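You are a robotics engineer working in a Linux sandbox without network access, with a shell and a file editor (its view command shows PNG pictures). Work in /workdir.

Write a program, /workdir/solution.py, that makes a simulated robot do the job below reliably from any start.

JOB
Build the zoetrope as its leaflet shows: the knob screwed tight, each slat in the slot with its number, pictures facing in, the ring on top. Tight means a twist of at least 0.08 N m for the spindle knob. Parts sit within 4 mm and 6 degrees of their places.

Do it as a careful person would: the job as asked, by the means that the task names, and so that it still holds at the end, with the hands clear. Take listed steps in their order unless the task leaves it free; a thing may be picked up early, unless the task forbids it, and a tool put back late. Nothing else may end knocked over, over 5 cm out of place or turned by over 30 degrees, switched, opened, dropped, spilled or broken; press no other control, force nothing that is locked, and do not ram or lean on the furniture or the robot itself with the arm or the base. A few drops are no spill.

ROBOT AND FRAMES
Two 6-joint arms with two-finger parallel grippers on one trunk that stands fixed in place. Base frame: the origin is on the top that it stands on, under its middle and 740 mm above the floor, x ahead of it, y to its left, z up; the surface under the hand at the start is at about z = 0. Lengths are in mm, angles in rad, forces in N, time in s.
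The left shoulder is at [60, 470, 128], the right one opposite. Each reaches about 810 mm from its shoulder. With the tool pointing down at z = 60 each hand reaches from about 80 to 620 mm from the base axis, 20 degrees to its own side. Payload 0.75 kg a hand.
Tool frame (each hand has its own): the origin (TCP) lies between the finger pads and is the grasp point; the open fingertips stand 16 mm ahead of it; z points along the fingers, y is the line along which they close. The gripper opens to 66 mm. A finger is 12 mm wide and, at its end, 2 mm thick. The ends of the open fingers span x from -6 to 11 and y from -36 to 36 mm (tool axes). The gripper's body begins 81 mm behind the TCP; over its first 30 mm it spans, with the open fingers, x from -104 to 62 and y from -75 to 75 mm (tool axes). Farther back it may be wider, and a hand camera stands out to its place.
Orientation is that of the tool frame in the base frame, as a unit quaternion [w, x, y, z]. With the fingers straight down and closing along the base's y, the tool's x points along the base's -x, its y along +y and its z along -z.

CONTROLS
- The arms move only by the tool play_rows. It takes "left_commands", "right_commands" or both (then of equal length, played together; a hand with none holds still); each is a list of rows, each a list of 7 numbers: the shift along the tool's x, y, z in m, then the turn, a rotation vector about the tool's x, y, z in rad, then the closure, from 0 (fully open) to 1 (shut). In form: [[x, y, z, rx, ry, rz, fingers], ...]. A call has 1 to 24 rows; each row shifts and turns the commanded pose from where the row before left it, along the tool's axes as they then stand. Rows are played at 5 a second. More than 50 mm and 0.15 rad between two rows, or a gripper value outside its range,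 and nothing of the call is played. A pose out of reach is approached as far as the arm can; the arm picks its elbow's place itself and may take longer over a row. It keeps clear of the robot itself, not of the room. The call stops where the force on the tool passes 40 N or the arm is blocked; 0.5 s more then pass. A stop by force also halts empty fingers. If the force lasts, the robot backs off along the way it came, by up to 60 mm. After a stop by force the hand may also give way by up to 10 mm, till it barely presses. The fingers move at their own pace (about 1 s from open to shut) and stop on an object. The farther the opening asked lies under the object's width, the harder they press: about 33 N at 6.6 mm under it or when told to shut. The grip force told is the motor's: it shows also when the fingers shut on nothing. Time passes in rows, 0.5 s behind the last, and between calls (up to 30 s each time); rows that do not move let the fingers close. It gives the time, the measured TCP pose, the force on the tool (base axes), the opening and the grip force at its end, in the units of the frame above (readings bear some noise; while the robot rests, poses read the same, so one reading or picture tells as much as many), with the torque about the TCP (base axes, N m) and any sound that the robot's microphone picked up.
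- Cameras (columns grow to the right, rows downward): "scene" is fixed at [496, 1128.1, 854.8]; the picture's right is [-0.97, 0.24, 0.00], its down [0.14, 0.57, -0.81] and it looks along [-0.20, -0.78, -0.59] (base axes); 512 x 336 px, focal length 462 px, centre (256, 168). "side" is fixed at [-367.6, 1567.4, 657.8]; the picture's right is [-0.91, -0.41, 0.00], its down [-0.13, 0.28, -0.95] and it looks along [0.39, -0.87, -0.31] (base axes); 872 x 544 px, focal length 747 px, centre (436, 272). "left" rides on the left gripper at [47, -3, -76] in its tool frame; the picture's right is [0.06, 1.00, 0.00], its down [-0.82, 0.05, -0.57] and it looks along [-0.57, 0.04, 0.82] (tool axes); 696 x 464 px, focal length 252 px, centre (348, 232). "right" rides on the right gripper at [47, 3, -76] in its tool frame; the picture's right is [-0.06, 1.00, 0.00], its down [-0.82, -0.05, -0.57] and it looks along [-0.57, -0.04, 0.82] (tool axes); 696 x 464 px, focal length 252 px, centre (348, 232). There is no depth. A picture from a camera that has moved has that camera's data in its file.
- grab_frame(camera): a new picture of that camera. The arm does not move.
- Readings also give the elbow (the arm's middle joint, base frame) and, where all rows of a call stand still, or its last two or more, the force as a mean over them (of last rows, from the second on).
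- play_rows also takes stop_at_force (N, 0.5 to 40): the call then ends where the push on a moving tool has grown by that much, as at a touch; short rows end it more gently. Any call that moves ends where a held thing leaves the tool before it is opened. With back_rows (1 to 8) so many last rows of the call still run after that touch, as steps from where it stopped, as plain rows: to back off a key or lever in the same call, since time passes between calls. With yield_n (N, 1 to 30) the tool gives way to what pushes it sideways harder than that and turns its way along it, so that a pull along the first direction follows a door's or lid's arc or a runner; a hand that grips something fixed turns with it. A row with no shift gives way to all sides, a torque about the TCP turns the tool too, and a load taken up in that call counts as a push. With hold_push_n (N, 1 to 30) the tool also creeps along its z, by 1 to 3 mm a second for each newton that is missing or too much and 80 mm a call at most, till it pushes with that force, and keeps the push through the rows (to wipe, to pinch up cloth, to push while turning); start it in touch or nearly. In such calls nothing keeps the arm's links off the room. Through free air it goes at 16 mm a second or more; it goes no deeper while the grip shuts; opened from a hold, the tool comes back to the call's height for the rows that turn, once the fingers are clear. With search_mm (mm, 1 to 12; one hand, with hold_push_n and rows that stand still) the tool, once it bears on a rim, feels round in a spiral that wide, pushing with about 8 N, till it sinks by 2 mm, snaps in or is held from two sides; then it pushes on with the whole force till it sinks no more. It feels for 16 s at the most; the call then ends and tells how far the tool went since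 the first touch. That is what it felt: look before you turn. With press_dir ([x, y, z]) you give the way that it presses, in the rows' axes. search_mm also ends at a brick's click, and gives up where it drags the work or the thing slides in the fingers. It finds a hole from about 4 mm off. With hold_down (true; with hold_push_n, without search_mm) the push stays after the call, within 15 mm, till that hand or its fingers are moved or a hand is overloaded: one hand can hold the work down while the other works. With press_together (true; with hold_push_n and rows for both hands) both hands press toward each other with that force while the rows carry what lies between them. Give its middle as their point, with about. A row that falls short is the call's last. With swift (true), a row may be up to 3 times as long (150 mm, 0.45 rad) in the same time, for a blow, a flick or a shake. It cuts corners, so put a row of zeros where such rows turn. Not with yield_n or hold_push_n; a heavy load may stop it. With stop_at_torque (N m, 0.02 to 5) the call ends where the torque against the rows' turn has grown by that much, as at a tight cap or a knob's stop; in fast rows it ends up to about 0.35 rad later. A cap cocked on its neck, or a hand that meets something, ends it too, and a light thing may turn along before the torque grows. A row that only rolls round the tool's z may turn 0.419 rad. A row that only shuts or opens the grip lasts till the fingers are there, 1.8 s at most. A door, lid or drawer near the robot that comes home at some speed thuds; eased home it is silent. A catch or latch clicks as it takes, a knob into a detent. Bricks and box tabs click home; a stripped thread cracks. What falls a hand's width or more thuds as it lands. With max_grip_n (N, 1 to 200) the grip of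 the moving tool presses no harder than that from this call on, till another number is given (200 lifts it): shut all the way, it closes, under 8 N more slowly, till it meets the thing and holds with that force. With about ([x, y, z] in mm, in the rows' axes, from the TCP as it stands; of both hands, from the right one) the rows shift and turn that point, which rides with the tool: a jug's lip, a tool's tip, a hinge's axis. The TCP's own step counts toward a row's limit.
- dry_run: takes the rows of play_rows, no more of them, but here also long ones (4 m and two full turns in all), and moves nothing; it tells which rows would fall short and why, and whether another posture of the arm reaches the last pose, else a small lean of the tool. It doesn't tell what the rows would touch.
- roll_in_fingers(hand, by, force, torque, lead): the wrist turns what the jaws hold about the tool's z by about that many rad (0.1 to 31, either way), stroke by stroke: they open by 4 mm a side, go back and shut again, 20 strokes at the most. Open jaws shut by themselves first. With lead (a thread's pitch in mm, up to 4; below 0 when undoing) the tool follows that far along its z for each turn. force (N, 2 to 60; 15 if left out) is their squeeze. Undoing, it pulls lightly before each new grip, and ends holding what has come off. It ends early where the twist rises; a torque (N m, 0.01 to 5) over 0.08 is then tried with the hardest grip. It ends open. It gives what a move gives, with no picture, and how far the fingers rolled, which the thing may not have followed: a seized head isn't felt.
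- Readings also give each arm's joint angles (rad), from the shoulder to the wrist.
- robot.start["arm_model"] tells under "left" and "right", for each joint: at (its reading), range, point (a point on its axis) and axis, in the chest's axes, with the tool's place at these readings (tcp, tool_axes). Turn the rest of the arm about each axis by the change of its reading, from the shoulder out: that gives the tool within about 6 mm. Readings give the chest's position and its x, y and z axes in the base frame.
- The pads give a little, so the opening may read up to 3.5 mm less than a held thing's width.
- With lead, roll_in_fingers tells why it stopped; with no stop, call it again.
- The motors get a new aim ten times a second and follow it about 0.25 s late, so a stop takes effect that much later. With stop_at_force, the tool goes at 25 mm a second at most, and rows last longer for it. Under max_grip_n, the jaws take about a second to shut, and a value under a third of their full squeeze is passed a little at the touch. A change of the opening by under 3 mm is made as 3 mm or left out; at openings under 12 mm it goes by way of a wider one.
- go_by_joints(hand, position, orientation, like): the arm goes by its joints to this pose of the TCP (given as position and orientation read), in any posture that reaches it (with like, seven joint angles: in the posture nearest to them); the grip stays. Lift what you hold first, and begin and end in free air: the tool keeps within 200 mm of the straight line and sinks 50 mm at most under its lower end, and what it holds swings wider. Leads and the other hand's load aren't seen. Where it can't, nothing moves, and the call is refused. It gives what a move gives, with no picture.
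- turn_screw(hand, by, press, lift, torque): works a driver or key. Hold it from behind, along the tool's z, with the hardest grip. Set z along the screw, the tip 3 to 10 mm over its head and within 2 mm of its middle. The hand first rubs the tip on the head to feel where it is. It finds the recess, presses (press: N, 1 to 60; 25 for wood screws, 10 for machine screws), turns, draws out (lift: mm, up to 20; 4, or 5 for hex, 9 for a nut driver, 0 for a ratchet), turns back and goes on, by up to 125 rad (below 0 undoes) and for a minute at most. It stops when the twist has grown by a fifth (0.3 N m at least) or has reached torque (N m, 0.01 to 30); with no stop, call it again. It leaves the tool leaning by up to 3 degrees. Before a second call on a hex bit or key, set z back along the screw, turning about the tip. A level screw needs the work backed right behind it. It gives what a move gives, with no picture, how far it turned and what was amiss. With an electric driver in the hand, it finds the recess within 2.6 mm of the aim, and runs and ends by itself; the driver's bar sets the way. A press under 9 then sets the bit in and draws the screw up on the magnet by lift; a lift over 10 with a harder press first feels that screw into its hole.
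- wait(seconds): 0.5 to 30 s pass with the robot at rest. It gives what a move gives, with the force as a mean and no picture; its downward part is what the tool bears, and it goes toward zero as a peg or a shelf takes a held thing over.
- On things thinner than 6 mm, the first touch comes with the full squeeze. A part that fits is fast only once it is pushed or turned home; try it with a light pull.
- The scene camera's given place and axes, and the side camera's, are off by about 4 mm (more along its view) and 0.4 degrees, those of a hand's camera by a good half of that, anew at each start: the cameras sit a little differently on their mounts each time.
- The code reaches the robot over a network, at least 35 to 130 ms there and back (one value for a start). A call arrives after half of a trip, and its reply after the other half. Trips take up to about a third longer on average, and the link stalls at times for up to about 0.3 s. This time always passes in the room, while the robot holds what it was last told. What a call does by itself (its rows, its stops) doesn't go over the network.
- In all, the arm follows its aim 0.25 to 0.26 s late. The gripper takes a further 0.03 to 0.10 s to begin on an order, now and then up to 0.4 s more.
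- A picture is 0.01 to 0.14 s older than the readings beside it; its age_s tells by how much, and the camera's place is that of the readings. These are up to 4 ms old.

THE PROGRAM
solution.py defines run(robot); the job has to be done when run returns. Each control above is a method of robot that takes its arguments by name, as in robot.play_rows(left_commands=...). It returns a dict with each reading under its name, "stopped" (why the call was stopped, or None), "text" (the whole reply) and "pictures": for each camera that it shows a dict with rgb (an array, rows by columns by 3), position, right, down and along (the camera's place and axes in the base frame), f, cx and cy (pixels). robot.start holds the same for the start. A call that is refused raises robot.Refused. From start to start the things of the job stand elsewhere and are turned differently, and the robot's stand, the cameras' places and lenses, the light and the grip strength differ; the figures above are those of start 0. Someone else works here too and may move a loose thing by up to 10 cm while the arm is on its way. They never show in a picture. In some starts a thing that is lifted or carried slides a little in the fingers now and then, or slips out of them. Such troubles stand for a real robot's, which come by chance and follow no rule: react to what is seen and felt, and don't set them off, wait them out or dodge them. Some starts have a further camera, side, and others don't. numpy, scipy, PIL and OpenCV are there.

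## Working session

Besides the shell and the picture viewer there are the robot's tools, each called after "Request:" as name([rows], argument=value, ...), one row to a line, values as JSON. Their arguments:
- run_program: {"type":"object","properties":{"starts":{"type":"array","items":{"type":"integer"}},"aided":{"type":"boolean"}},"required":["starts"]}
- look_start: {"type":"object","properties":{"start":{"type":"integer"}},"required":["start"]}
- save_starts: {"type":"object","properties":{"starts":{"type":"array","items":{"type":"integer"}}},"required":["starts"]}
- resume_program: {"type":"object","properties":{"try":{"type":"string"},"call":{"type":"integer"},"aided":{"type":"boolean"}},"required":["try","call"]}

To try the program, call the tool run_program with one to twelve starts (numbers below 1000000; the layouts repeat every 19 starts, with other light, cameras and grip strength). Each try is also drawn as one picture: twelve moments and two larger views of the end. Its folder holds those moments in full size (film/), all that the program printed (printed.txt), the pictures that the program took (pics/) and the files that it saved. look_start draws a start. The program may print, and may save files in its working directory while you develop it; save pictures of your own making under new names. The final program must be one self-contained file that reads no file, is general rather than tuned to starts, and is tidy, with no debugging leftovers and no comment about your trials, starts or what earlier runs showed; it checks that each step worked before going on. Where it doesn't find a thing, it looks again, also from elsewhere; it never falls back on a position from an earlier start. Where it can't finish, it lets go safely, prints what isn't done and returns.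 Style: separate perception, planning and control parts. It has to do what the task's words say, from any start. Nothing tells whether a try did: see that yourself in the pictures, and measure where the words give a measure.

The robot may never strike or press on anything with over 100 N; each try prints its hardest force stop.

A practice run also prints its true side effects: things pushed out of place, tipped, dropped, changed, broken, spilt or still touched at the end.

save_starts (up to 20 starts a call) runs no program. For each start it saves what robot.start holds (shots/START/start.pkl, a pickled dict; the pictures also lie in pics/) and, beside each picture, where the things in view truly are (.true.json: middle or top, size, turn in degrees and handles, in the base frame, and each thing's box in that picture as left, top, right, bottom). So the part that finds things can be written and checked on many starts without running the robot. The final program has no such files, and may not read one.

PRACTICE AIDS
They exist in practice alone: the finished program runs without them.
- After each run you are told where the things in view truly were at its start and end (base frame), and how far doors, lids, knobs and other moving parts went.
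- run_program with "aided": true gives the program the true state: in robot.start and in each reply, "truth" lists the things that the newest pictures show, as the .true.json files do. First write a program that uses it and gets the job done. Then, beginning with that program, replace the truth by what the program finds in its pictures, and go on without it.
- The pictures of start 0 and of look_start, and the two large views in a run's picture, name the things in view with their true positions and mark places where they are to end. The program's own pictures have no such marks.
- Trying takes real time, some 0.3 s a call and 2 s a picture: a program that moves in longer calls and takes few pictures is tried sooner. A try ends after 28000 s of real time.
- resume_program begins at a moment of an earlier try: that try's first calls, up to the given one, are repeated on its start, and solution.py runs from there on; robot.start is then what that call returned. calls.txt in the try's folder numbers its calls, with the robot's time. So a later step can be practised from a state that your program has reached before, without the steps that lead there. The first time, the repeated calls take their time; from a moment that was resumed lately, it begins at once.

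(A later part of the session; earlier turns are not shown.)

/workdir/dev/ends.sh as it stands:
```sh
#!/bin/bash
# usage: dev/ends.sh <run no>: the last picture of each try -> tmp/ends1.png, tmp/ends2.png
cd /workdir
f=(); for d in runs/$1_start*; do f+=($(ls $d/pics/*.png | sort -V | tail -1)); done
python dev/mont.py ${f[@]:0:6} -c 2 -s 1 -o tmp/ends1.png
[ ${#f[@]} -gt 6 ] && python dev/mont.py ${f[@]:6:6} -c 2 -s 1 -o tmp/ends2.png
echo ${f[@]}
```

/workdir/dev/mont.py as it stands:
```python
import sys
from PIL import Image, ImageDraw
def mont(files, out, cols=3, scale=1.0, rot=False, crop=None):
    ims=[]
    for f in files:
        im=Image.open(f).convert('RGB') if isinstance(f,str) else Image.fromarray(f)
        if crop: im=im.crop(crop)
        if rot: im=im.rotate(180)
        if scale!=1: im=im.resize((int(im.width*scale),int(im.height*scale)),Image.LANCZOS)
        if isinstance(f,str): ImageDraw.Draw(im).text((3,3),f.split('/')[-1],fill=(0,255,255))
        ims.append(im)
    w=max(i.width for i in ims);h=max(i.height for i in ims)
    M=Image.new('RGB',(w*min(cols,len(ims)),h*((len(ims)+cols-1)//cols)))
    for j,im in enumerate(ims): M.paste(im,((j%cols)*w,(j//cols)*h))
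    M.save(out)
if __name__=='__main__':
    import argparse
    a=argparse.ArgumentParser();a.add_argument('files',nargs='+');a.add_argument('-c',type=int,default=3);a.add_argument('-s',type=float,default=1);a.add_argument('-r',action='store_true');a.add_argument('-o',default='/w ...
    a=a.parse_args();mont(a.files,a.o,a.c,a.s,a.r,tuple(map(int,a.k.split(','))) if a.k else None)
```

View /workdir/tmp/m.png

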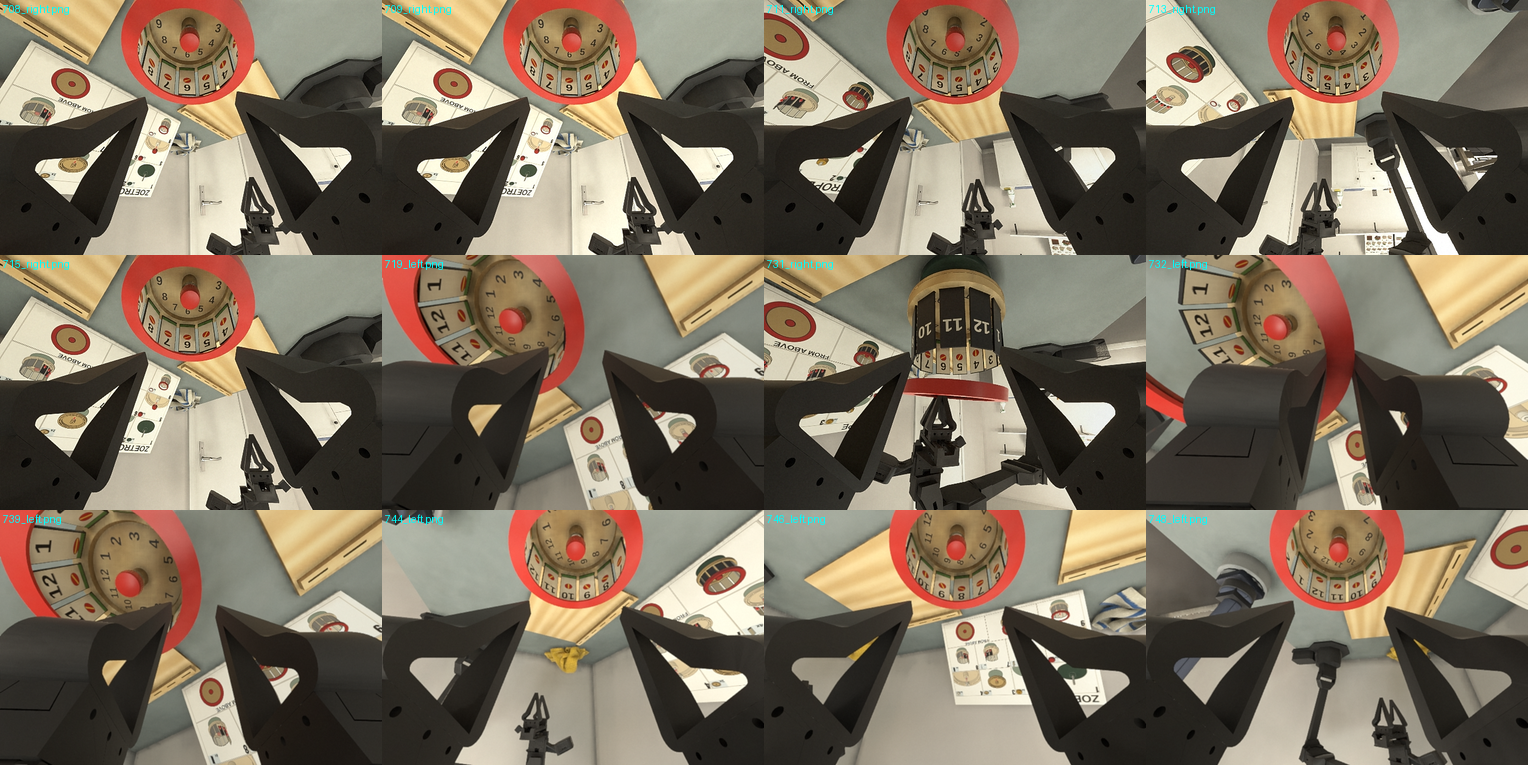

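Request:
run_program(starts=[185,186,187,188,189,190,191,192,193,194,195,196])

```text
start 185: the program ran to its end; ended at 986 s after 626 calls; force stops 0; side effects: none; picture: runs/047_start185/film.png
truly, at the start (base frame, mm): zoetrope foot middle [237.0, 59.0, 47.0], turned -105.0 degrees; brass bearing middle [123.0, 290.0, 6.0], turned 29.0 degrees; slotted disc middle [261.0, 269.0, 22.0], turned -90.0 degrees; white spacer middle [109.0, 345.0, 6.0], turned -127.0 degrees; picture slat middle [395.0, -256.0, 52.0], turned -89.0 degrees; picture slat middle [411.0, 366.0, 52.0], turned -90.0 degrees; picture slat middle [398.0, -418.0, 52.0], turned -89.0 degrees; picture slat middle [411.0, 204.0, 52.0], turned -90.0 degrees; picture slat middle [411.0, 474.0, 52.0], turned -90.0 degrees; picture slat middle [394.0, -202.0, 52.0], turned -89.0 degrees; picture slat middle [411.0, 312.0, 52.0], turned -90.0 degrees; picture slat middle [397.0, -364.0, 52.0], turned -89.0 degrees; picture slat middle [411.0, 420.0, 52.0], turned -90.0 degrees; picture slat middle [393.0, -148.0, 52.0], turned -89.0 degrees; picture slat middle [396.0, -310.0, 52.0], turned -89.0 degrees; picture slat middle [411.0, 258.0, 52.0], turned -90.0 degrees
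truly, at the end (base frame, mm): zoetrope foot middle [238.0, -2.0, 47.0], turned -107.0 degrees; brass bearing middle [238.0, -3.0, 42.0], turned 35.0 degrees; slotted disc middle [238.0, -3.0, 61.0], turned 88.0 degrees; white spacer middle [238.0, -3.0, 80.0], turned 38.0 degrees; picture slat middle [181.0, 33.0, 95.0], turned 58.0 degrees; picture slat middle [207.0, 57.0, 95.0], turned 28.0 degrees; picture slat middle [241.0, 66.0, 95.0], turned -2.0 degrees; picture slat middle [274.0, 55.0, 95.0], turned -32.0 degrees; picture slat middle [298.0, 29.0, 95.0], turned -62.0 degrees; picture slat middle [305.0, -6.0, 95.0], turned -92.0 degrees; picture slat middle [295.0, -39.0, 95.0], turned -122.0 degrees; picture slat middle [269.0, -61.0, 95.0], turned -152.0 degrees; picture slat middle [235.0, -69.0, 95.0], turned 178.0 degrees; picture slat middle [203.0, -59.0, 95.0], turned 148.0 degrees; picture slat middle [179.0, -34.0, 95.0], turned 118.0 degrees; picture slat middle [170.0, 0.0, 95.0], turned 88.0 degrees
The zoetrope is built.

start 186: the program ran to its end; ended at 1145 s after 729 calls; force stops 0; side effects: none; picture: runs/047_start186/film.png
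truly, at the start (base frame, mm): zoetrope foot middle [314.0, 6.0, 47.0], turned -117.0 degrees; brass bearing middle [428.0, 229.0, 15.0], turned -141.0 degrees; slotted disc middle [242.0, 399.0, 22.0], turned 92.0 degrees; white spacer middle [632.0, 456.0, 6.0], turned -130.0 degrees; picture slat middle [506.0, -249.0, 52.0], turned -92.0 degrees; picture slat middle [480.0, 352.0, 52.0], turned -96.0 degrees; picture slat middle [501.0, -411.0, 52.0], turned -92.0 degrees; picture slat middle [463.0, 191.0, 52.0], turned -96.0 degrees; picture slat middle [491.0, 460.0, 52.0], turned -96.0 degrees; picture slat middle [508.0, -195.0, 52.0], turned -92.0 degrees; picture slat middle [474.0, 299.0, 52.0], turned -96.0 degrees; picture slat middle [502.0, -357.0, 52.0], turned -92.0 degrees; picture slat middle [485.0, 406.0, 52.0], turned -96.0 degrees; picture slat middle [510.0, -141.0, 52.0], turned -92.0 degrees; picture slat middle [504.0, -303.0, 52.0], turned -92.0 degrees; picture slat middle [469.0, 245.0, 52.0], turned -96.0 degrees
truly, at the end (base frame, mm): zoetrope foot middle [226.0, 0.0, 47.0], turned -118.0 degrees; brass bearing middle [226.0, 0.0, 42.0], turned 31.0 degrees; slotted disc middle [226.0, 1.0, 61.0], turned 89.0 degrees; white spacer middle [226.0, 0.0, 80.0], turned 135.0 degrees; picture slat middle [168.0, 35.0, 95.0], turned 60.0 degrees; picture slat middle [192.0, 60.0, 95.0], turned 30.0 degrees; picture slat middle [226.0, 67.0, 95.0], turned 0.0 degrees; picture slat middle [259.0, 58.0, 95.0], turned -30.0 degrees; picture slat middle [283.0, 33.0, 95.0], turned -61.0 degrees; picture slat middle [293.0, 0.0, 95.0], turned -91.0 degrees; picture slat middle [283.0, -33.0, 95.0], turned -120.0 degrees; picture slat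 middle [259.0, -59.0, 95.0], turned -150.0 degrees; picture slat middle [225.0, -67.0, 95.0], turned 180.0 degrees; picture slat middle [192.0, -58.0, 95.0], turned 150.0 degrees; picture slat middle [166.0, -33.0, 95.0], turned 120.0 degrees; picture slat middle [157.0, 1.0, 95.0], turned 90.0 degrees
The zoetrope is built.

start 187: the program ran to its end; ended at 958 s after 623 calls; force stops 0; side effects: none; picture: runs/047_start187/film.png
truly, at the start (base frame, mm): zoetrope foot middle [324.0, 32.0, 47.0], turned -89.0 degrees; brass bearing middle [222.0, 68.0, 6.0], turned 33.0 degrees; slotted disc middle [237.0, 285.0, 22.0], turned 166.0 degrees; white spacer middle [285.0, 416.0, 15.0], turned -1.0 degrees; picture slat middle [496.0, -243.0, 52.0], turned -91.0 degrees; picture slat middle [487.0, 372.0, 52.0], turned -89.0 degrees; picture slat middle [494.0, -405.0, 52.0], turned -91.0 degrees; picture slat middle [491.0, 210.0, 52.0], turned -89.0 degrees; picture slat middle [485.0, 480.0, 52.0], turned -89.0 degrees; picture slat middle [497.0, -189.0, 52.0], turned -91.0 degrees; picture slat middle [488.0, 318.0, 52.0], turned -89.0 degrees; picture slat middle [494.0, -351.0, 52.0], turned -91.0 degrees; picture slat middle [486.0, 426.0, 52.0], turned -89.0 degrees; picture slat middle [498.0, -135.0, 52.0], turned -91.0 degrees; picture slat middle [495.0, -297.0, 52.0], turned -91.0 degrees; picture slat middle [490.0, 264.0, 52.0], turned -89.0 degrees
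truly, at the end (base frame, mm): zoetrope foot middle [295.0, 0.0, 47.0], turned -101.0 degrees; brass bearing middle [296.0, 0.0, 42.0], turned 75.0 degrees; slotted disc middle [295.0, 0.0, 61.0], turned 89.0 degrees; white spacer middle [295.0, 0.0, 80.0], turned -136.0 degrees; picture slat middle [237.0, 35.0, 95.0], turned 59.0 degrees; picture slat middle [263.0, 60.0, 95.0], turned 29.0 degrees; picture slat middle [297.0, 67.0, 95.0], turned -1.0 degrees; picture slat middle [331.0, 58.0, 95.0], turned -31.0 degrees; picture slat middle [355.0, 33.0, 95.0], turned -61.0 degrees; picture slat middle [363.0, -1.0, 95.0], turned -91.0 degrees; picture slat middle [354.0, -35.0, 95.0], turned -121.0 degrees; picture slat middle [328.0, -59.0, 95.0], turned -151.0 degrees; picture slat middle [294.0, -66.0, 95.0], turned 179.0 degrees; picture slat middle [261.0, -57.0, 95.0], turned 149.0 degrees; picture slat middle [237.0, -32.0, 95.0], turned 119.0 degrees; picture slat middle [227.0, 1.0, 95.0], turned 89.0 degrees
The zoetrope is built.

start 188: the program ran to its end; ended at 1043 s after 673 calls; force stops 0; side effects: none; picture: runs/047_start188/film.png
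truly, at the start (base frame, mm): zoetrope foot middle [335.0, 10.0, 47.0], turned -98.0 degrees; brass bearing middle [360.0, 519.0, 6.0], turned -85.0 degrees; slotted disc middle [265.0, 235.0, 22.0], turned -171.0 degrees; white spacer middle [191.0, 411.0, 6.0], turned 121.0 degrees; picture slat middle [501.0, -251.0, 52.0], turned -94.0 degrees; picture slat middle [511.0, 366.0, 52.0], turned -90.0 degrees; picture slat middle [491.0, -413.0, 52.0], turned -94.0 degrees; picture slat middle [511.0, 204.0, 52.0], turned -90.0 degrees; picture slat middle [511.0, 474.0, 52.0], turned -90.0 degrees; picture slat middle [504.0, -197.0, 52.0], turned -94.0 degrees; picture slat middle [511.0, 312.0, 52.0], turned -90.0 degrees; picture slat middle [494.0, -359.0, 52.0], turned -94.0 degrees; picture slat middle [511.0, 420.0, 52.0], turned -90.0 degrees; picture slat middle [508.0, -143.0, 52.0], turned -94.0 degrees; picture slat middle [497.0, -305.0, 52.0], turned -94.0 degrees; picture slat middle [511.0, 258.0, 52.0], turned -90.0 degrees
truly, at the end (base frame, mm): zoetrope foot middle [236.0, 1.0, 47.0], turned -83.0 degrees; brass bearing middle [236.0, 1.0, 42.0], turned 172.0 degrees; slotted disc middle [236.0, 1.0, 61.0], turned 91.0 degrees; white spacer middle [236.0, 1.0, 80.0], turned -28.0 degrees; picture slat middle [178.0, 33.0, 95.0], turned 61.0 degrees; picture slat middle [201.0, 59.0, 95.0], turned 31.0 degrees; picture slat middle [235.0, 68.0, 95.0], turned 1.0 degrees; picture slat middle [269.0, 60.0, 95.0], turned -29.0 degrees; picture slat middle [294.0, 36.0, 95.0], turned -59.0 degrees; picture slat middle [302.0, 2.0, 95.0], turned -89.0 degrees; picture slat middle [294.0, -32.0, 95.0], turned -119.0 degrees; picture slat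 middle [271.0, -58.0, 95.0], turned -149.0 degrees; picture slat middle [237.0, -66.0, 95.0], turned -179.0 degrees; picture slat middle [203.0, -57.0, 95.0], turned 151.0 degrees; picture slat middle [177.0, -34.0, 95.0], turned 121.0 degrees; picture slat middle [170.0, 0.0, 95.0], turned 91.0 degrees
The zoetrope is built.

start 189: the program ran to its end; ended at 990 s after 620 calls; force stops 0; side effects: none; picture: runs/047_start189/film.png
truly, at the start (base frame, mm): zoetrope foot middle [360.0, 9.0, 47.0], turned -111.0 degrees; brass bearing middle [472.0, 192.0, 15.0], turned -107.0 degrees; slotted disc middle [244.0, 388.0, 21.0], turned -154.0 degrees; white spacer middle [388.0, 129.0, 6.0], turned 0.0 degrees; picture slat middle [489.0, -231.0, 52.0], turned -91.0 degrees; picture slat middle [506.0, 371.0, 52.0], turned -90.0 degrees; picture slat middle [487.0, -393.0, 52.0], turned -91.0 degrees; picture slat middle [506.0, 209.0, 52.0], turned -90.0 degrees; picture slat middle [507.0, 479.0, 52.0], turned -90.0 degrees; picture slat middle [490.0, -177.0, 52.0], turned -91.0 degrees; picture slat middle [506.0, 317.0, 52.0], turned -90.0 degrees; picture slat middle [487.0, -339.0, 52.0], turned -91.0 degrees; picture slat middle [506.0, 425.0, 52.0], turned -90.0 degrees; picture slat middle [490.0, -123.0, 52.0], turned -91.0 degrees; picture slat middle [488.0, -285.0, 52.0], turned -91.0 degrees; picture slat middle [506.0, 263.0, 52.0], turned -90.0 degrees
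truly, at the end (base frame, mm): zoetrope foot middle [231.0, -4.0, 47.0], turned -104.0 degrees; brass bearing middle [231.0, -4.0, 42.0], turned 29.0 degrees; slotted disc middle [231.0, -4.0, 61.0], turned 89.0 degrees; white spacer middle [230.0, -4.0, 80.0], turned 179.0 degrees; picture slat middle [174.0, 30.0, 95.0], turned 59.0 degrees; picture slat middle [197.0, 55.0, 95.0], turned 29.0 degrees; picture slat middle [232.0, 64.0, 95.0], turned -1.0 degrees; picture slat middle [266.0, 54.0, 95.0], turned -31.0 degrees; picture slat middle [290.0, 29.0, 95.0], turned -61.0 degrees; picture slat middle [298.0, -5.0, 95.0], turned -91.0 degrees; picture slat middle [289.0, -38.0, 95.0], turned -121.0 degrees; picture slat middle [263.0, -62.0, 95.0], turned -151.0 degrees; picture slat middle [230.0, -70.0, 95.0], turned 179.0 degrees; picture slat middle [197.0, -61.0, 95.0], turned 149.0 degrees; picture slat middle [171.0, -37.0, 95.0], turned 119.0 degrees; picture slat middle [162.0, -3.0, 95.0], turned 89.0 degrees
The zoetrope is built.

start 190: the program ran to its end; ended at 1025 s after 653 calls; force stops 0; side effects: none; picture: runs/047_start190/film.png
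truly, at the start (base frame, mm): zoetrope foot middle [236.0, 46.0, 47.0], turned -91.0 degrees; brass bearing middle [360.0, 229.0, 15.0], turned 140.0 degrees; slotted disc middle [153.0, 249.0, 22.0], turned 136.0 degrees; white spacer middle [376.0, 77.0, 6.0], turned -6.0 degrees; picture slat middle [396.0, -218.0, 52.0], turned -89.0 degrees; picture slat middle [411.0, 366.0, 52.0], turned -90.0 degrees; picture slat middle [400.0, -380.0, 52.0], turned -89.0 degrees; picture slat middle [411.0, 204.0, 52.0], turned -90.0 degrees; picture slat middle [411.0, 474.0, 52.0], turned -90.0 degrees; picture slat middle [395.0, -164.0, 52.0], turned -89.0 degrees; picture slat middle [411.0, 312.0, 52.0], turned -90.0 degrees; picture slat middle [399.0, -326.0, 52.0], turned -89.0 degrees; picture slat middle [411.0, 420.0, 52.0], turned -90.0 degrees; picture slat middle [394.0, -110.0, 52.0], turned -89.0 degrees; picture slat middle [398.0, -272.0, 52.0], turned -89.0 degrees; picture slat middle [411.0, 258.0, 52.0], turned -90.0 degrees
truly, at the end (base frame, mm): zoetrope foot middle [230.0, 18.0, 47.0], turned -94.0 degrees; brass bearing middle [230.0, 18.0, 42.0], turned 93.0 degrees; slotted disc middle [230.0, 18.0, 61.0], turned 103.0 degrees; picture slat middle [167.0, 37.0, 95.0], turned 73.0 degrees; picture slat middle [185.0, 67.0, 95.0], turned 43.0 degrees; picture slat middle [214.0, 84.0, 95.0], turned 13.0 degrees; picture slat middle [249.0, 82.0, 95.0], turned -17.0 degrees; picture slat middle [280.0, 65.0, 95.0], turned -47.0 degrees; picture slat middle [296.0, 34.0, 95.0], turned -77.0 degrees; picture slat middle [293.0, -1.0, 95.0], turned -107.0 degrees; picture slat middle [276.0, -31.0, 95.0], turned -137.0 degrees; picture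 slat middle [246.0, -48.0, 95.0], turned -167.0 degrees; picture slat middle [211.0, -45.0, 95.0], turned 163.0 degrees; picture slat middle [182.0, -27.0, 95.0], turned 133.0 degrees; picture slat middle [164.0, 3.0, 95.0], turned 103.0 degrees; top ring middle [230.0, 19.0, 132.0], turned 46.0 degrees
The zoetrope is built.

start 191: the program ran to its end; ended at 955 s after 628 calls; force stops 0; side effects: none; picture: runs/047_start191/film.png
truly, at the start (base frame, mm): zoetrope foot middle [325.0, 27.0, 47.0], turned -73.0 degrees; brass bearing middle [268.0, 428.0, 15.0], turned -29.0 degrees; slotted disc middle [274.0, 234.0, 22.0], turned -169.0 degrees; white spacer middle [459.0, 217.0, 15.0], turned 93.0 degrees; picture slat middle [483.0, -233.0, 52.0], turned -85.0 degrees; picture slat middle [494.0, 356.0, 52.0], turned -85.0 degrees; picture slat middle [497.0, -395.0, 52.0], turned -85.0 degrees; picture slat middle [507.0, 194.0, 52.0], turned -85.0 degrees; picture slat middle [485.0, 464.0, 52.0], turned -85.0 degrees; picture slat middle [479.0, -180.0, 52.0], turned -85.0 degrees; picture slat middle [498.0, 302.0, 52.0], turned -85.0 degrees; picture slat middle [492.0, -341.0, 52.0], turned -85.0 degrees; picture slat middle [489.0, 410.0, 52.0], turned -85.0 degrees; picture slat middle [475.0, -126.0, 52.0], turned -85.0 degrees; picture slat middle [488.0, -287.0, 52.0], turned -85.0 degrees; picture slat middle [502.0, 248.0, 52.0], turned -85.0 degrees
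truly, at the end (base frame, mm): zoetrope foot middle [237.0, 2.0, 47.0], turned -73.0 degrees; brass bearing middle [237.0, 2.0, 42.0], turned 31.0 degrees; slotted disc middle [237.0, 2.0, 61.0], turned 90.0 degrees; white spacer middle [237.0, 2.0, 80.0], turned -90.0 degrees; picture slat middle [180.0, 35.0, 95.0], turned 60.0 degrees; picture slat middle [204.0, 59.0, 95.0], turned 30.0 degrees; picture slat middle [237.0, 69.0, 95.0], turned 0.0 degrees; picture slat middle [272.0, 61.0, 95.0], turned -30.0 degrees; picture slat middle [296.0, 36.0, 95.0], turned -60.0 degrees; picture slat middle [305.0, 2.0, 95.0], turned -90.0 degrees; picture slat middle [297.0, -32.0, 95.0], turned -120.0 degrees; picture slat middle [272.0, -57.0, 95.0], turned -150.0 degrees; picture slat middle [237.0, -65.0, 95.0], turned -180.0 degrees; picture slat middle [203.0, -58.0, 95.0], turned 150.0 degrees; picture slat middle [180.0, -32.0, 95.0], turned 120.0 degrees; picture slat middle [169.0, 2.0, 95.0], turned 90.0 degrees
The zoetrope is built.

start 192: the program ran to its end; ended at 1028 s after 652 calls; force stops 1, the hardest at 50 N; side effects: none; picture: runs/047_start192/film.png
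truly, at the start (base frame, mm): zoetrope foot middle [324.0, 34.0, 47.0], turned -92.0 degrees; brass bearing middle [198.0, 327.0, 6.0], turned 94.0 degrees; slotted disc middle [228.0, 207.0, 21.0], turned 83.0 degrees; white spacer middle [208.0, 412.0, 9.0], turned 89.0 degrees; picture slat middle [498.0, -254.0, 52.0], turned -90.0 degrees; picture slat middle [485.0, 373.0, 52.0], turned -85.0 degrees; picture slat middle [499.0, -416.0, 52.0], turned -90.0 degrees; picture slat middle [498.0, 211.0, 52.0], turned -85.0 degrees; picture slat middle [475.0, 480.0, 52.0], turned -85.0 degrees; picture slat middle [497.0, -200.0, 52.0], turned -90.0 degrees; picture slat middle [489.0, 319.0, 52.0], turned -85.0 degrees; picture slat middle [499.0, -362.0, 52.0], turned -90.0 degrees; picture slat middle [480.0, 427.0, 52.0], turned -85.0 degrees; picture slat middle [497.0, -147.0, 52.0], turned -90.0 degrees; picture slat middle [498.0, -308.0, 52.0], turned -90.0 degrees; picture slat middle [494.0, 265.0, 52.0], turned -85.0 degrees
truly, at the end (base frame, mm): zoetrope foot middle [229.0, -4.0, 47.0], turned -89.0 degrees; brass bearing middle [229.0, -4.0, 42.0], turned 117.0 degrees; slotted disc middle [229.0, -4.0, 61.0], turned 88.0 degrees; white spacer middle [229.0, -4.0, 80.0], turned 60.0 degrees; picture slat middle [173.0, 32.0, 95.0], turned 58.0 degrees; picture slat middle [198.0, 56.0, 95.0], turned 28.0 degrees; picture slat middle [232.0, 65.0, 95.0], turned -2.0 degrees; picture slat middle [265.0, 53.0, 95.0], turned -32.0 degrees; picture slat middle [290.0, 28.0, 95.0], turned -62.0 degrees; picture slat middle [296.0, -7.0, 95.0], turned -92.0 degrees; picture slat middle [286.0, -40.0, 95.0], turned -122.0 degrees; picture slat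 middle [260.0, -64.0, 95.0], turned -152.0 degrees; picture slat middle [226.0, -71.0, 95.0], turned 178.0 degrees; picture slat middle [193.0, -60.0, 95.0], turned 148.0 degrees; picture slat middle [170.0, -35.0, 95.0], turned 118.0 degrees; picture slat middle [161.0, -1.0, 95.0], turned 88.0 degrees
The zoetrope is built.

start 193: the program ran to its end; ended at 1091 s after 695 calls; force stops 0; side effects: none; picture: runs/047_start193/film.png
truly, at the start (base frame, mm): zoetrope foot middle [240.0, 35.0, 47.0], turned -98.0 degrees; brass bearing middle [500.0, 504.0, 6.0], turned 149.0 degrees; slotted disc middle [137.0, 232.0, 20.0], turned 20.0 degrees; white spacer middle [227.0, 457.0, 15.0], turned -41.0 degrees; picture slat middle [397.0, -253.0, 52.0], turned -88.0 degrees; picture slat middle [411.0, 366.0, 52.0], turned -90.0 degrees; picture slat middle [403.0, -414.0, 52.0], turned -88.0 degrees; picture slat middle [411.0, 204.0, 52.0], turned -90.0 degrees; picture slat middle [411.0, 474.0, 52.0], turned -90.0 degrees; picture slat middle [395.0, -199.0, 52.0], turned -88.0 degrees; picture slat middle [411.0, 312.0, 52.0], turned -90.0 degrees; picture slat middle [401.0, -360.0, 52.0], turned -88.0 degrees; picture slat middle [411.0, 420.0, 52.0], turned -90.0 degrees; picture slat middle [393.0, -145.0, 52.0], turned -88.0 degrees; picture slat middle [399.0, -307.0, 52.0], turned -88.0 degrees; picture slat middle [411.0, 258.0, 52.0], turned -90.0 degrees
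truly, at the end (base frame, mm): zoetrope foot middle [229.0, -2.0, 47.0], turned -109.0 degrees; brass bearing middle [229.0, -2.0, 42.0], turned 119.0 degrees; slotted disc middle [229.0, -1.0, 61.0], turned 88.0 degrees; white spacer middle [229.0, -2.0, 80.0], turned 17.0 degrees; picture slat middle [173.0, 34.0, 95.0], turned 58.0 degrees; picture slat middle [197.0, 59.0, 95.0], turned 28.0 degrees; picture slat middle [231.0, 66.0, 95.0], turned -2.0 degrees; picture slat middle [265.0, 56.0, 95.0], turned -32.0 degrees; picture slat middle [289.0, 30.0, 95.0], turned -62.0 degrees; picture slat middle [296.0, -4.0, 95.0], turned -92.0 degrees; picture slat middle [286.0, -37.0, 95.0], turned -122.0 degrees; picture slat middle [261.0, -62.0, 95.0], turned -152.0 degrees; picture slat middle [227.0, -68.0, 95.0], turned 178.0 degrees; picture slat middle [194.0, -58.0, 95.0], turned 148.0 degrees; picture slat middle [169.0, -34.0, 95.0], turned 118.0 degrees; picture slat middle [160.0, 1.0, 95.0], turned 88.0 degrees
The zoetrope is built.

start 194: the program ran to its end; ended at 1088 s after 663 calls; force stops 0; side effects: none; picture: runs/047_start194/film.png
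truly, at the start (base frame, mm): zoetrope foot middle [352.0, 42.0, 47.0], turned -75.0 degrees; brass bearing middle [215.0, 426.0, 6.0], turned 131.0 degrees; slotted disc middle [255.0, 282.0, 22.0], turned 79.0 degrees; white spacer middle [290.0, 400.0, 15.0], turned -58.0 degrees; picture slat middle [479.0, -250.0, 52.0], turned -90.0 degrees; picture slat middle [504.0, 372.0, 52.0], turned -92.0 degrees; picture slat middle [479.0, -412.0, 52.0], turned -90.0 degrees; picture slat middle [500.0, 210.0, 52.0], turned -92.0 degrees; picture slat middle [507.0, 480.0, 52.0], turned -92.0 degrees; picture slat middle [479.0, -196.0, 52.0], turned -90.0 degrees; picture slat middle [503.0, 318.0, 52.0], turned -92.0 degrees; picture slat middle [479.0, -358.0, 52.0], turned -90.0 degrees; picture slat middle [506.0, 426.0, 52.0], turned -92.0 degrees; picture slat middle [478.0, -142.0, 52.0], turned -90.0 degrees; picture slat middle [479.0, -304.0, 52.0], turned -90.0 degrees; picture slat middle [501.0, 264.0, 52.0], turned -92.0 degrees
truly, at the end (base frame, mm): zoetrope foot middle [229.0, 4.0, 47.0], turned -73.0 degrees; brass bearing middle [229.0, 3.0, 42.0], turned 79.0 degrees; slotted disc middle [229.0, 4.0, 61.0], turned 90.0 degrees; white spacer middle [229.0, 4.0, 80.0], turned 56.0 degrees; picture slat middle [171.0, 38.0, 95.0], turned 60.0 degrees; picture slat middle [195.0, 63.0, 95.0], turned 30.0 degrees; picture slat middle [229.0, 72.0, 95.0], turned 0.0 degrees; picture slat middle [264.0, 63.0, 95.0], turned -30.0 degrees; picture slat middle [288.0, 37.0, 95.0], turned -60.0 degrees; picture slat middle [296.0, 3.0, 95.0], turned -90.0 degrees; picture slat middle [287.0, -30.0, 95.0], turned -120.0 degrees; picture slat middle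 [262.0, -55.0, 95.0], turned -150.0 degrees; picture slat middle [229.0, -62.0, 95.0], turned 180.0 degrees; picture slat middle [195.0, -54.0, 95.0], turned 150.0 degrees; picture slat middle [170.0, -30.0, 95.0], turned 120.0 degrees; picture slat middle [161.0, 4.0, 95.0], turned 90.0 degrees
The zoetrope is built.

start 195: the program ran to its end; ended at 1044 s after 649 calls; force stops 0; side effects: none; picture: runs/047_start195/film.png
truly, at the start (base frame, mm): zoetrope foot middle [266.0, 95.0, 47.0], turned -95.0 degrees; brass bearing middle [254.0, 453.0, 15.0], turned -164.0 degrees; slotted disc middle [311.0, 319.0, 22.0], turned -90.0 degrees; white spacer middle [113.0, 248.0, 6.0], turned -132.0 degrees; picture slat middle [431.0, -198.0, 52.0], turned -90.0 degrees; picture slat middle [461.0, 416.0, 52.0], turned -90.0 degrees; picture slat middle [430.0, -360.0, 52.0], turned -90.0 degrees; picture slat middle [461.0, 254.0, 52.0], turned -90.0 degrees; picture slat middle [461.0, 524.0, 52.0], turned -90.0 degrees; picture slat middle [431.0, -144.0, 52.0], turned -90.0 degrees; picture slat middle [461.0, 362.0, 52.0], turned -90.0 degrees; picture slat middle [430.0, -306.0, 52.0], turned -90.0 degrees; picture slat middle [461.0, 470.0, 52.0], turned -90.0 degrees; picture slat middle [431.0, -90.0, 52.0], turned -90.0 degrees; picture slat middle [431.0, -252.0, 52.0], turned -90.0 degrees; picture slat middle [461.0, 308.0, 52.0], turned -90.0 degrees
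truly, at the end (base frame, mm): zoetrope foot middle [230.0, 26.0, 47.0], turned -106.0 degrees; brass bearing middle [231.0, 26.0, 42.0], turned 140.0 degrees; slotted disc middle [230.0, 27.0, 61.0], turned 104.0 degrees; white spacer middle [230.0, 27.0, 80.0], turned 128.0 degrees; picture slat middle [165.0, 45.0, 95.0], turned 74.0 degrees; picture slat middle [183.0, 75.0, 95.0], turned 44.0 degrees; picture slat middle [214.0, 93.0, 95.0], turned 14.0 degrees; picture slat middle [249.0, 90.0, 95.0], turned -16.0 degrees; picture slat middle [278.0, 73.0, 95.0], turned -46.0 degrees; picture slat middle [295.0, 8.0, 95.0], turned -106.0 degrees; picture slat middle [278.0, -23.0, 95.0], turned -136.0 degrees; picture slat middle [247.0, -40.0, 95.0], turned -166.0 degrees; picture slat middle [212.0, -37.0, 95.0], turned 164.0 degrees; picture slat middle [182.0, -21.0, 95.0], turned 134.0 degrees; picture slat middle [165.0, 10.0, 95.0], turned 104.0 degrees; top ring middle [229.0, 26.0, 132.0], turned -90.0 degrees
The zoetrope is built.

start 196: the program ran to its end; ended at 1006 s after 641 calls; force stops 0; side effects: none; picture: runs/047_start196/film.png
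truly, at the start (base frame, mm): zoetrope foot middle [318.0, 49.0, 47.0], turned -84.0 degrees; brass bearing middle [337.0, 438.0, 15.0], turned -171.0 degrees; slotted disc middle [227.0, 248.0, 21.0], turned -17.0 degrees; white spacer middle [242.0, 394.0, 15.0], turned 99.0 degrees; picture slat middle [511.0, -244.0, 52.0], turned -90.0 degrees; picture slat middle [495.0, 356.0, 52.0], turned -93.0 degrees; picture slat middle [511.0, -406.0, 52.0], turned -90.0 degrees; picture slat middle [487.0, 194.0, 52.0], turned -93.0 degrees; picture slat middle [500.0, 464.0, 52.0], turned -93.0 degrees; picture slat middle [511.0, -190.0, 52.0], turned -90.0 degrees; picture slat middle [492.0, 302.0, 52.0], turned -93.0 degrees; picture slat middle [511.0, -352.0, 52.0], turned -90.0 degrees; picture slat middle [497.0, 410.0, 52.0], turned -93.0 degrees; picture slat middle [511.0, -136.0, 52.0], turned -90.0 degrees; picture slat middle [511.0, -298.0, 52.0], turned -90.0 degrees; picture slat middle [490.0, 248.0, 52.0], turned -93.0 degrees
truly, at the end (base frame, mm): zoetrope foot middle [231.0, 2.0, 47.0], turned -84.0 degrees; brass bearing middle [231.0, 2.0, 42.0], turned 175.0 degrees; slotted disc middle [231.0, 2.0, 61.0], turned 89.0 degrees; white spacer middle [231.0, 2.0, 80.0], turned -23.0 degrees; picture slat middle [174.0, 36.0, 95.0], turned 59.0 degrees; picture slat middle [197.0, 61.0, 95.0], turned 30.0 degrees; picture slat middle [232.0, 70.0, 95.0], turned -1.0 degrees; picture slat middle [265.0, 60.0, 95.0], turned -31.0 degrees; picture slat middle [290.0, 35.0, 95.0], turned -61.0 degrees; picture slat middle [298.0, 1.0, 95.0], turned -91.0 degrees; picture slat middle [289.0, -33.0, 95.0], turned -121.0 degrees; picture slat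 middle [264.0, -56.0, 95.0], turned -151.0 degrees; picture slat middle [230.0, -64.0, 95.0], turned 179.0 degrees; picture slat middle [196.0, -57.0, 95.0], turned 150.0 degrees; picture slat middle [173.0, -31.0, 95.0], turned 119.0 degrees; picture slat middle [162.0, 3.0, 95.0], turned 89.0 degrees
The zoetrope is built.
```

```bash
cd /workdir; dev/ends.sh 047; head -5 runs/047_start192/calls.txt; grep -n -i "stop\|force" runs/047_start192/calls.txt | head -20; tail -70 runs/046_start184/calls.txt | cut -c1-150
```

```text
runs/047_start185/pics/678_left.png runs/047_start186/pics/783_right.png runs/047_start187/pics/672_right.png runs/047_start188/pics/724_right.png runs/047_start189/pics/671_right.png runs/047_start190/pics/706_left.png runs/047_start191/pics/677_right.png runs/047_start192/pics/702_right.png runs/047_start193/pics/749_right.png runs/047_start194/pics/716_right.png runs/047_start195/pics/702_left.png runs/047_start196/pics/692_right.png
1 0.1 s grab_frame
2 0.3 s grab_frame
3 3.1 s play_rows
4 6.5 s play_rows
5 6.6 s grab_frame
639 983.3 s grab_frame
640 984.2 s play_rows
641 985.0 s play_rows
642 986.9 s play_rows
643 987.8 s play_rows
644 989.0 s play_rows
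645 991.0 s play_rows
646 991.1 s grab_frame
647 993.0 s play_rows
648 995.6 s play_rows
649 999.0 s play_rows
650 999.3 s grab_frame
651 1001.4 s play_rows
652 1001.5 s grab_frame
653 1004.4 s play_rows
654 1004.5 s grab_frame
655 1005.1 s grab_frame
656 1007.4 s play_rows
657 1007.4 s grab_frame
658 1009.5 s play_rows
659 1009.6 s grab_frame
660 1012.5 s play_rows
661 1012.6 s grab_frame
662 1015.0 s play_rows
663 1018.5 s play_rows
664 1021.1 s play_rows
665 1021.2 s grab_frame
666 1022.5 s play_rows
667 1023.3 s play_rows
668 1024.1 s play_rows
669 1025.0 s play_rows
670 1026.2 s play_rows
671 1027.0 s play_rows
672 1027.8 s play_rows
673 1028.6 s play_rows
674 1030.1 s play_rows
675 1032.1 s play_rows
676 1035.3 s play_rows
677 1035.4 s grab_frame
678 1036.7 s grab_frame
679 1038.0 s play_rows
680 1038.8 s play_rows
681 1040.6 s play_rows
682 1041.5 s play_rows
683 1042.7 s play_rows
684 1044.7 s play_rows
685 1044.8 s grab_frame
686 1046.6 s play_rows
687 1049.7 s play_rows
688 1051.9 s play_rows
689 1052.0 s grab_frame
690 1054.9 s play_rows
691 1055.0 s grab_frame
692 1059.2 s play_rows
693 1059.3 s grab_frame
694 1061.2 s play_rows
695 1063.4 s play_rows
696 1064.6 s play_rows
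697 1065.4 s play_rows
698 1066.7 s play_rows
699 1067.5 s play_rows
700 1068.3 s play_rows
701 1069.1 s play_rows
702 1070.3 s play_rows
703 1071.9 s play_rows
704 1073.9 s play_rows
705 1074.0 s grab_frame
706 1074.5 s grab_frame
707 1076.2 s play_rows
708 1080.6 s play_rows
```

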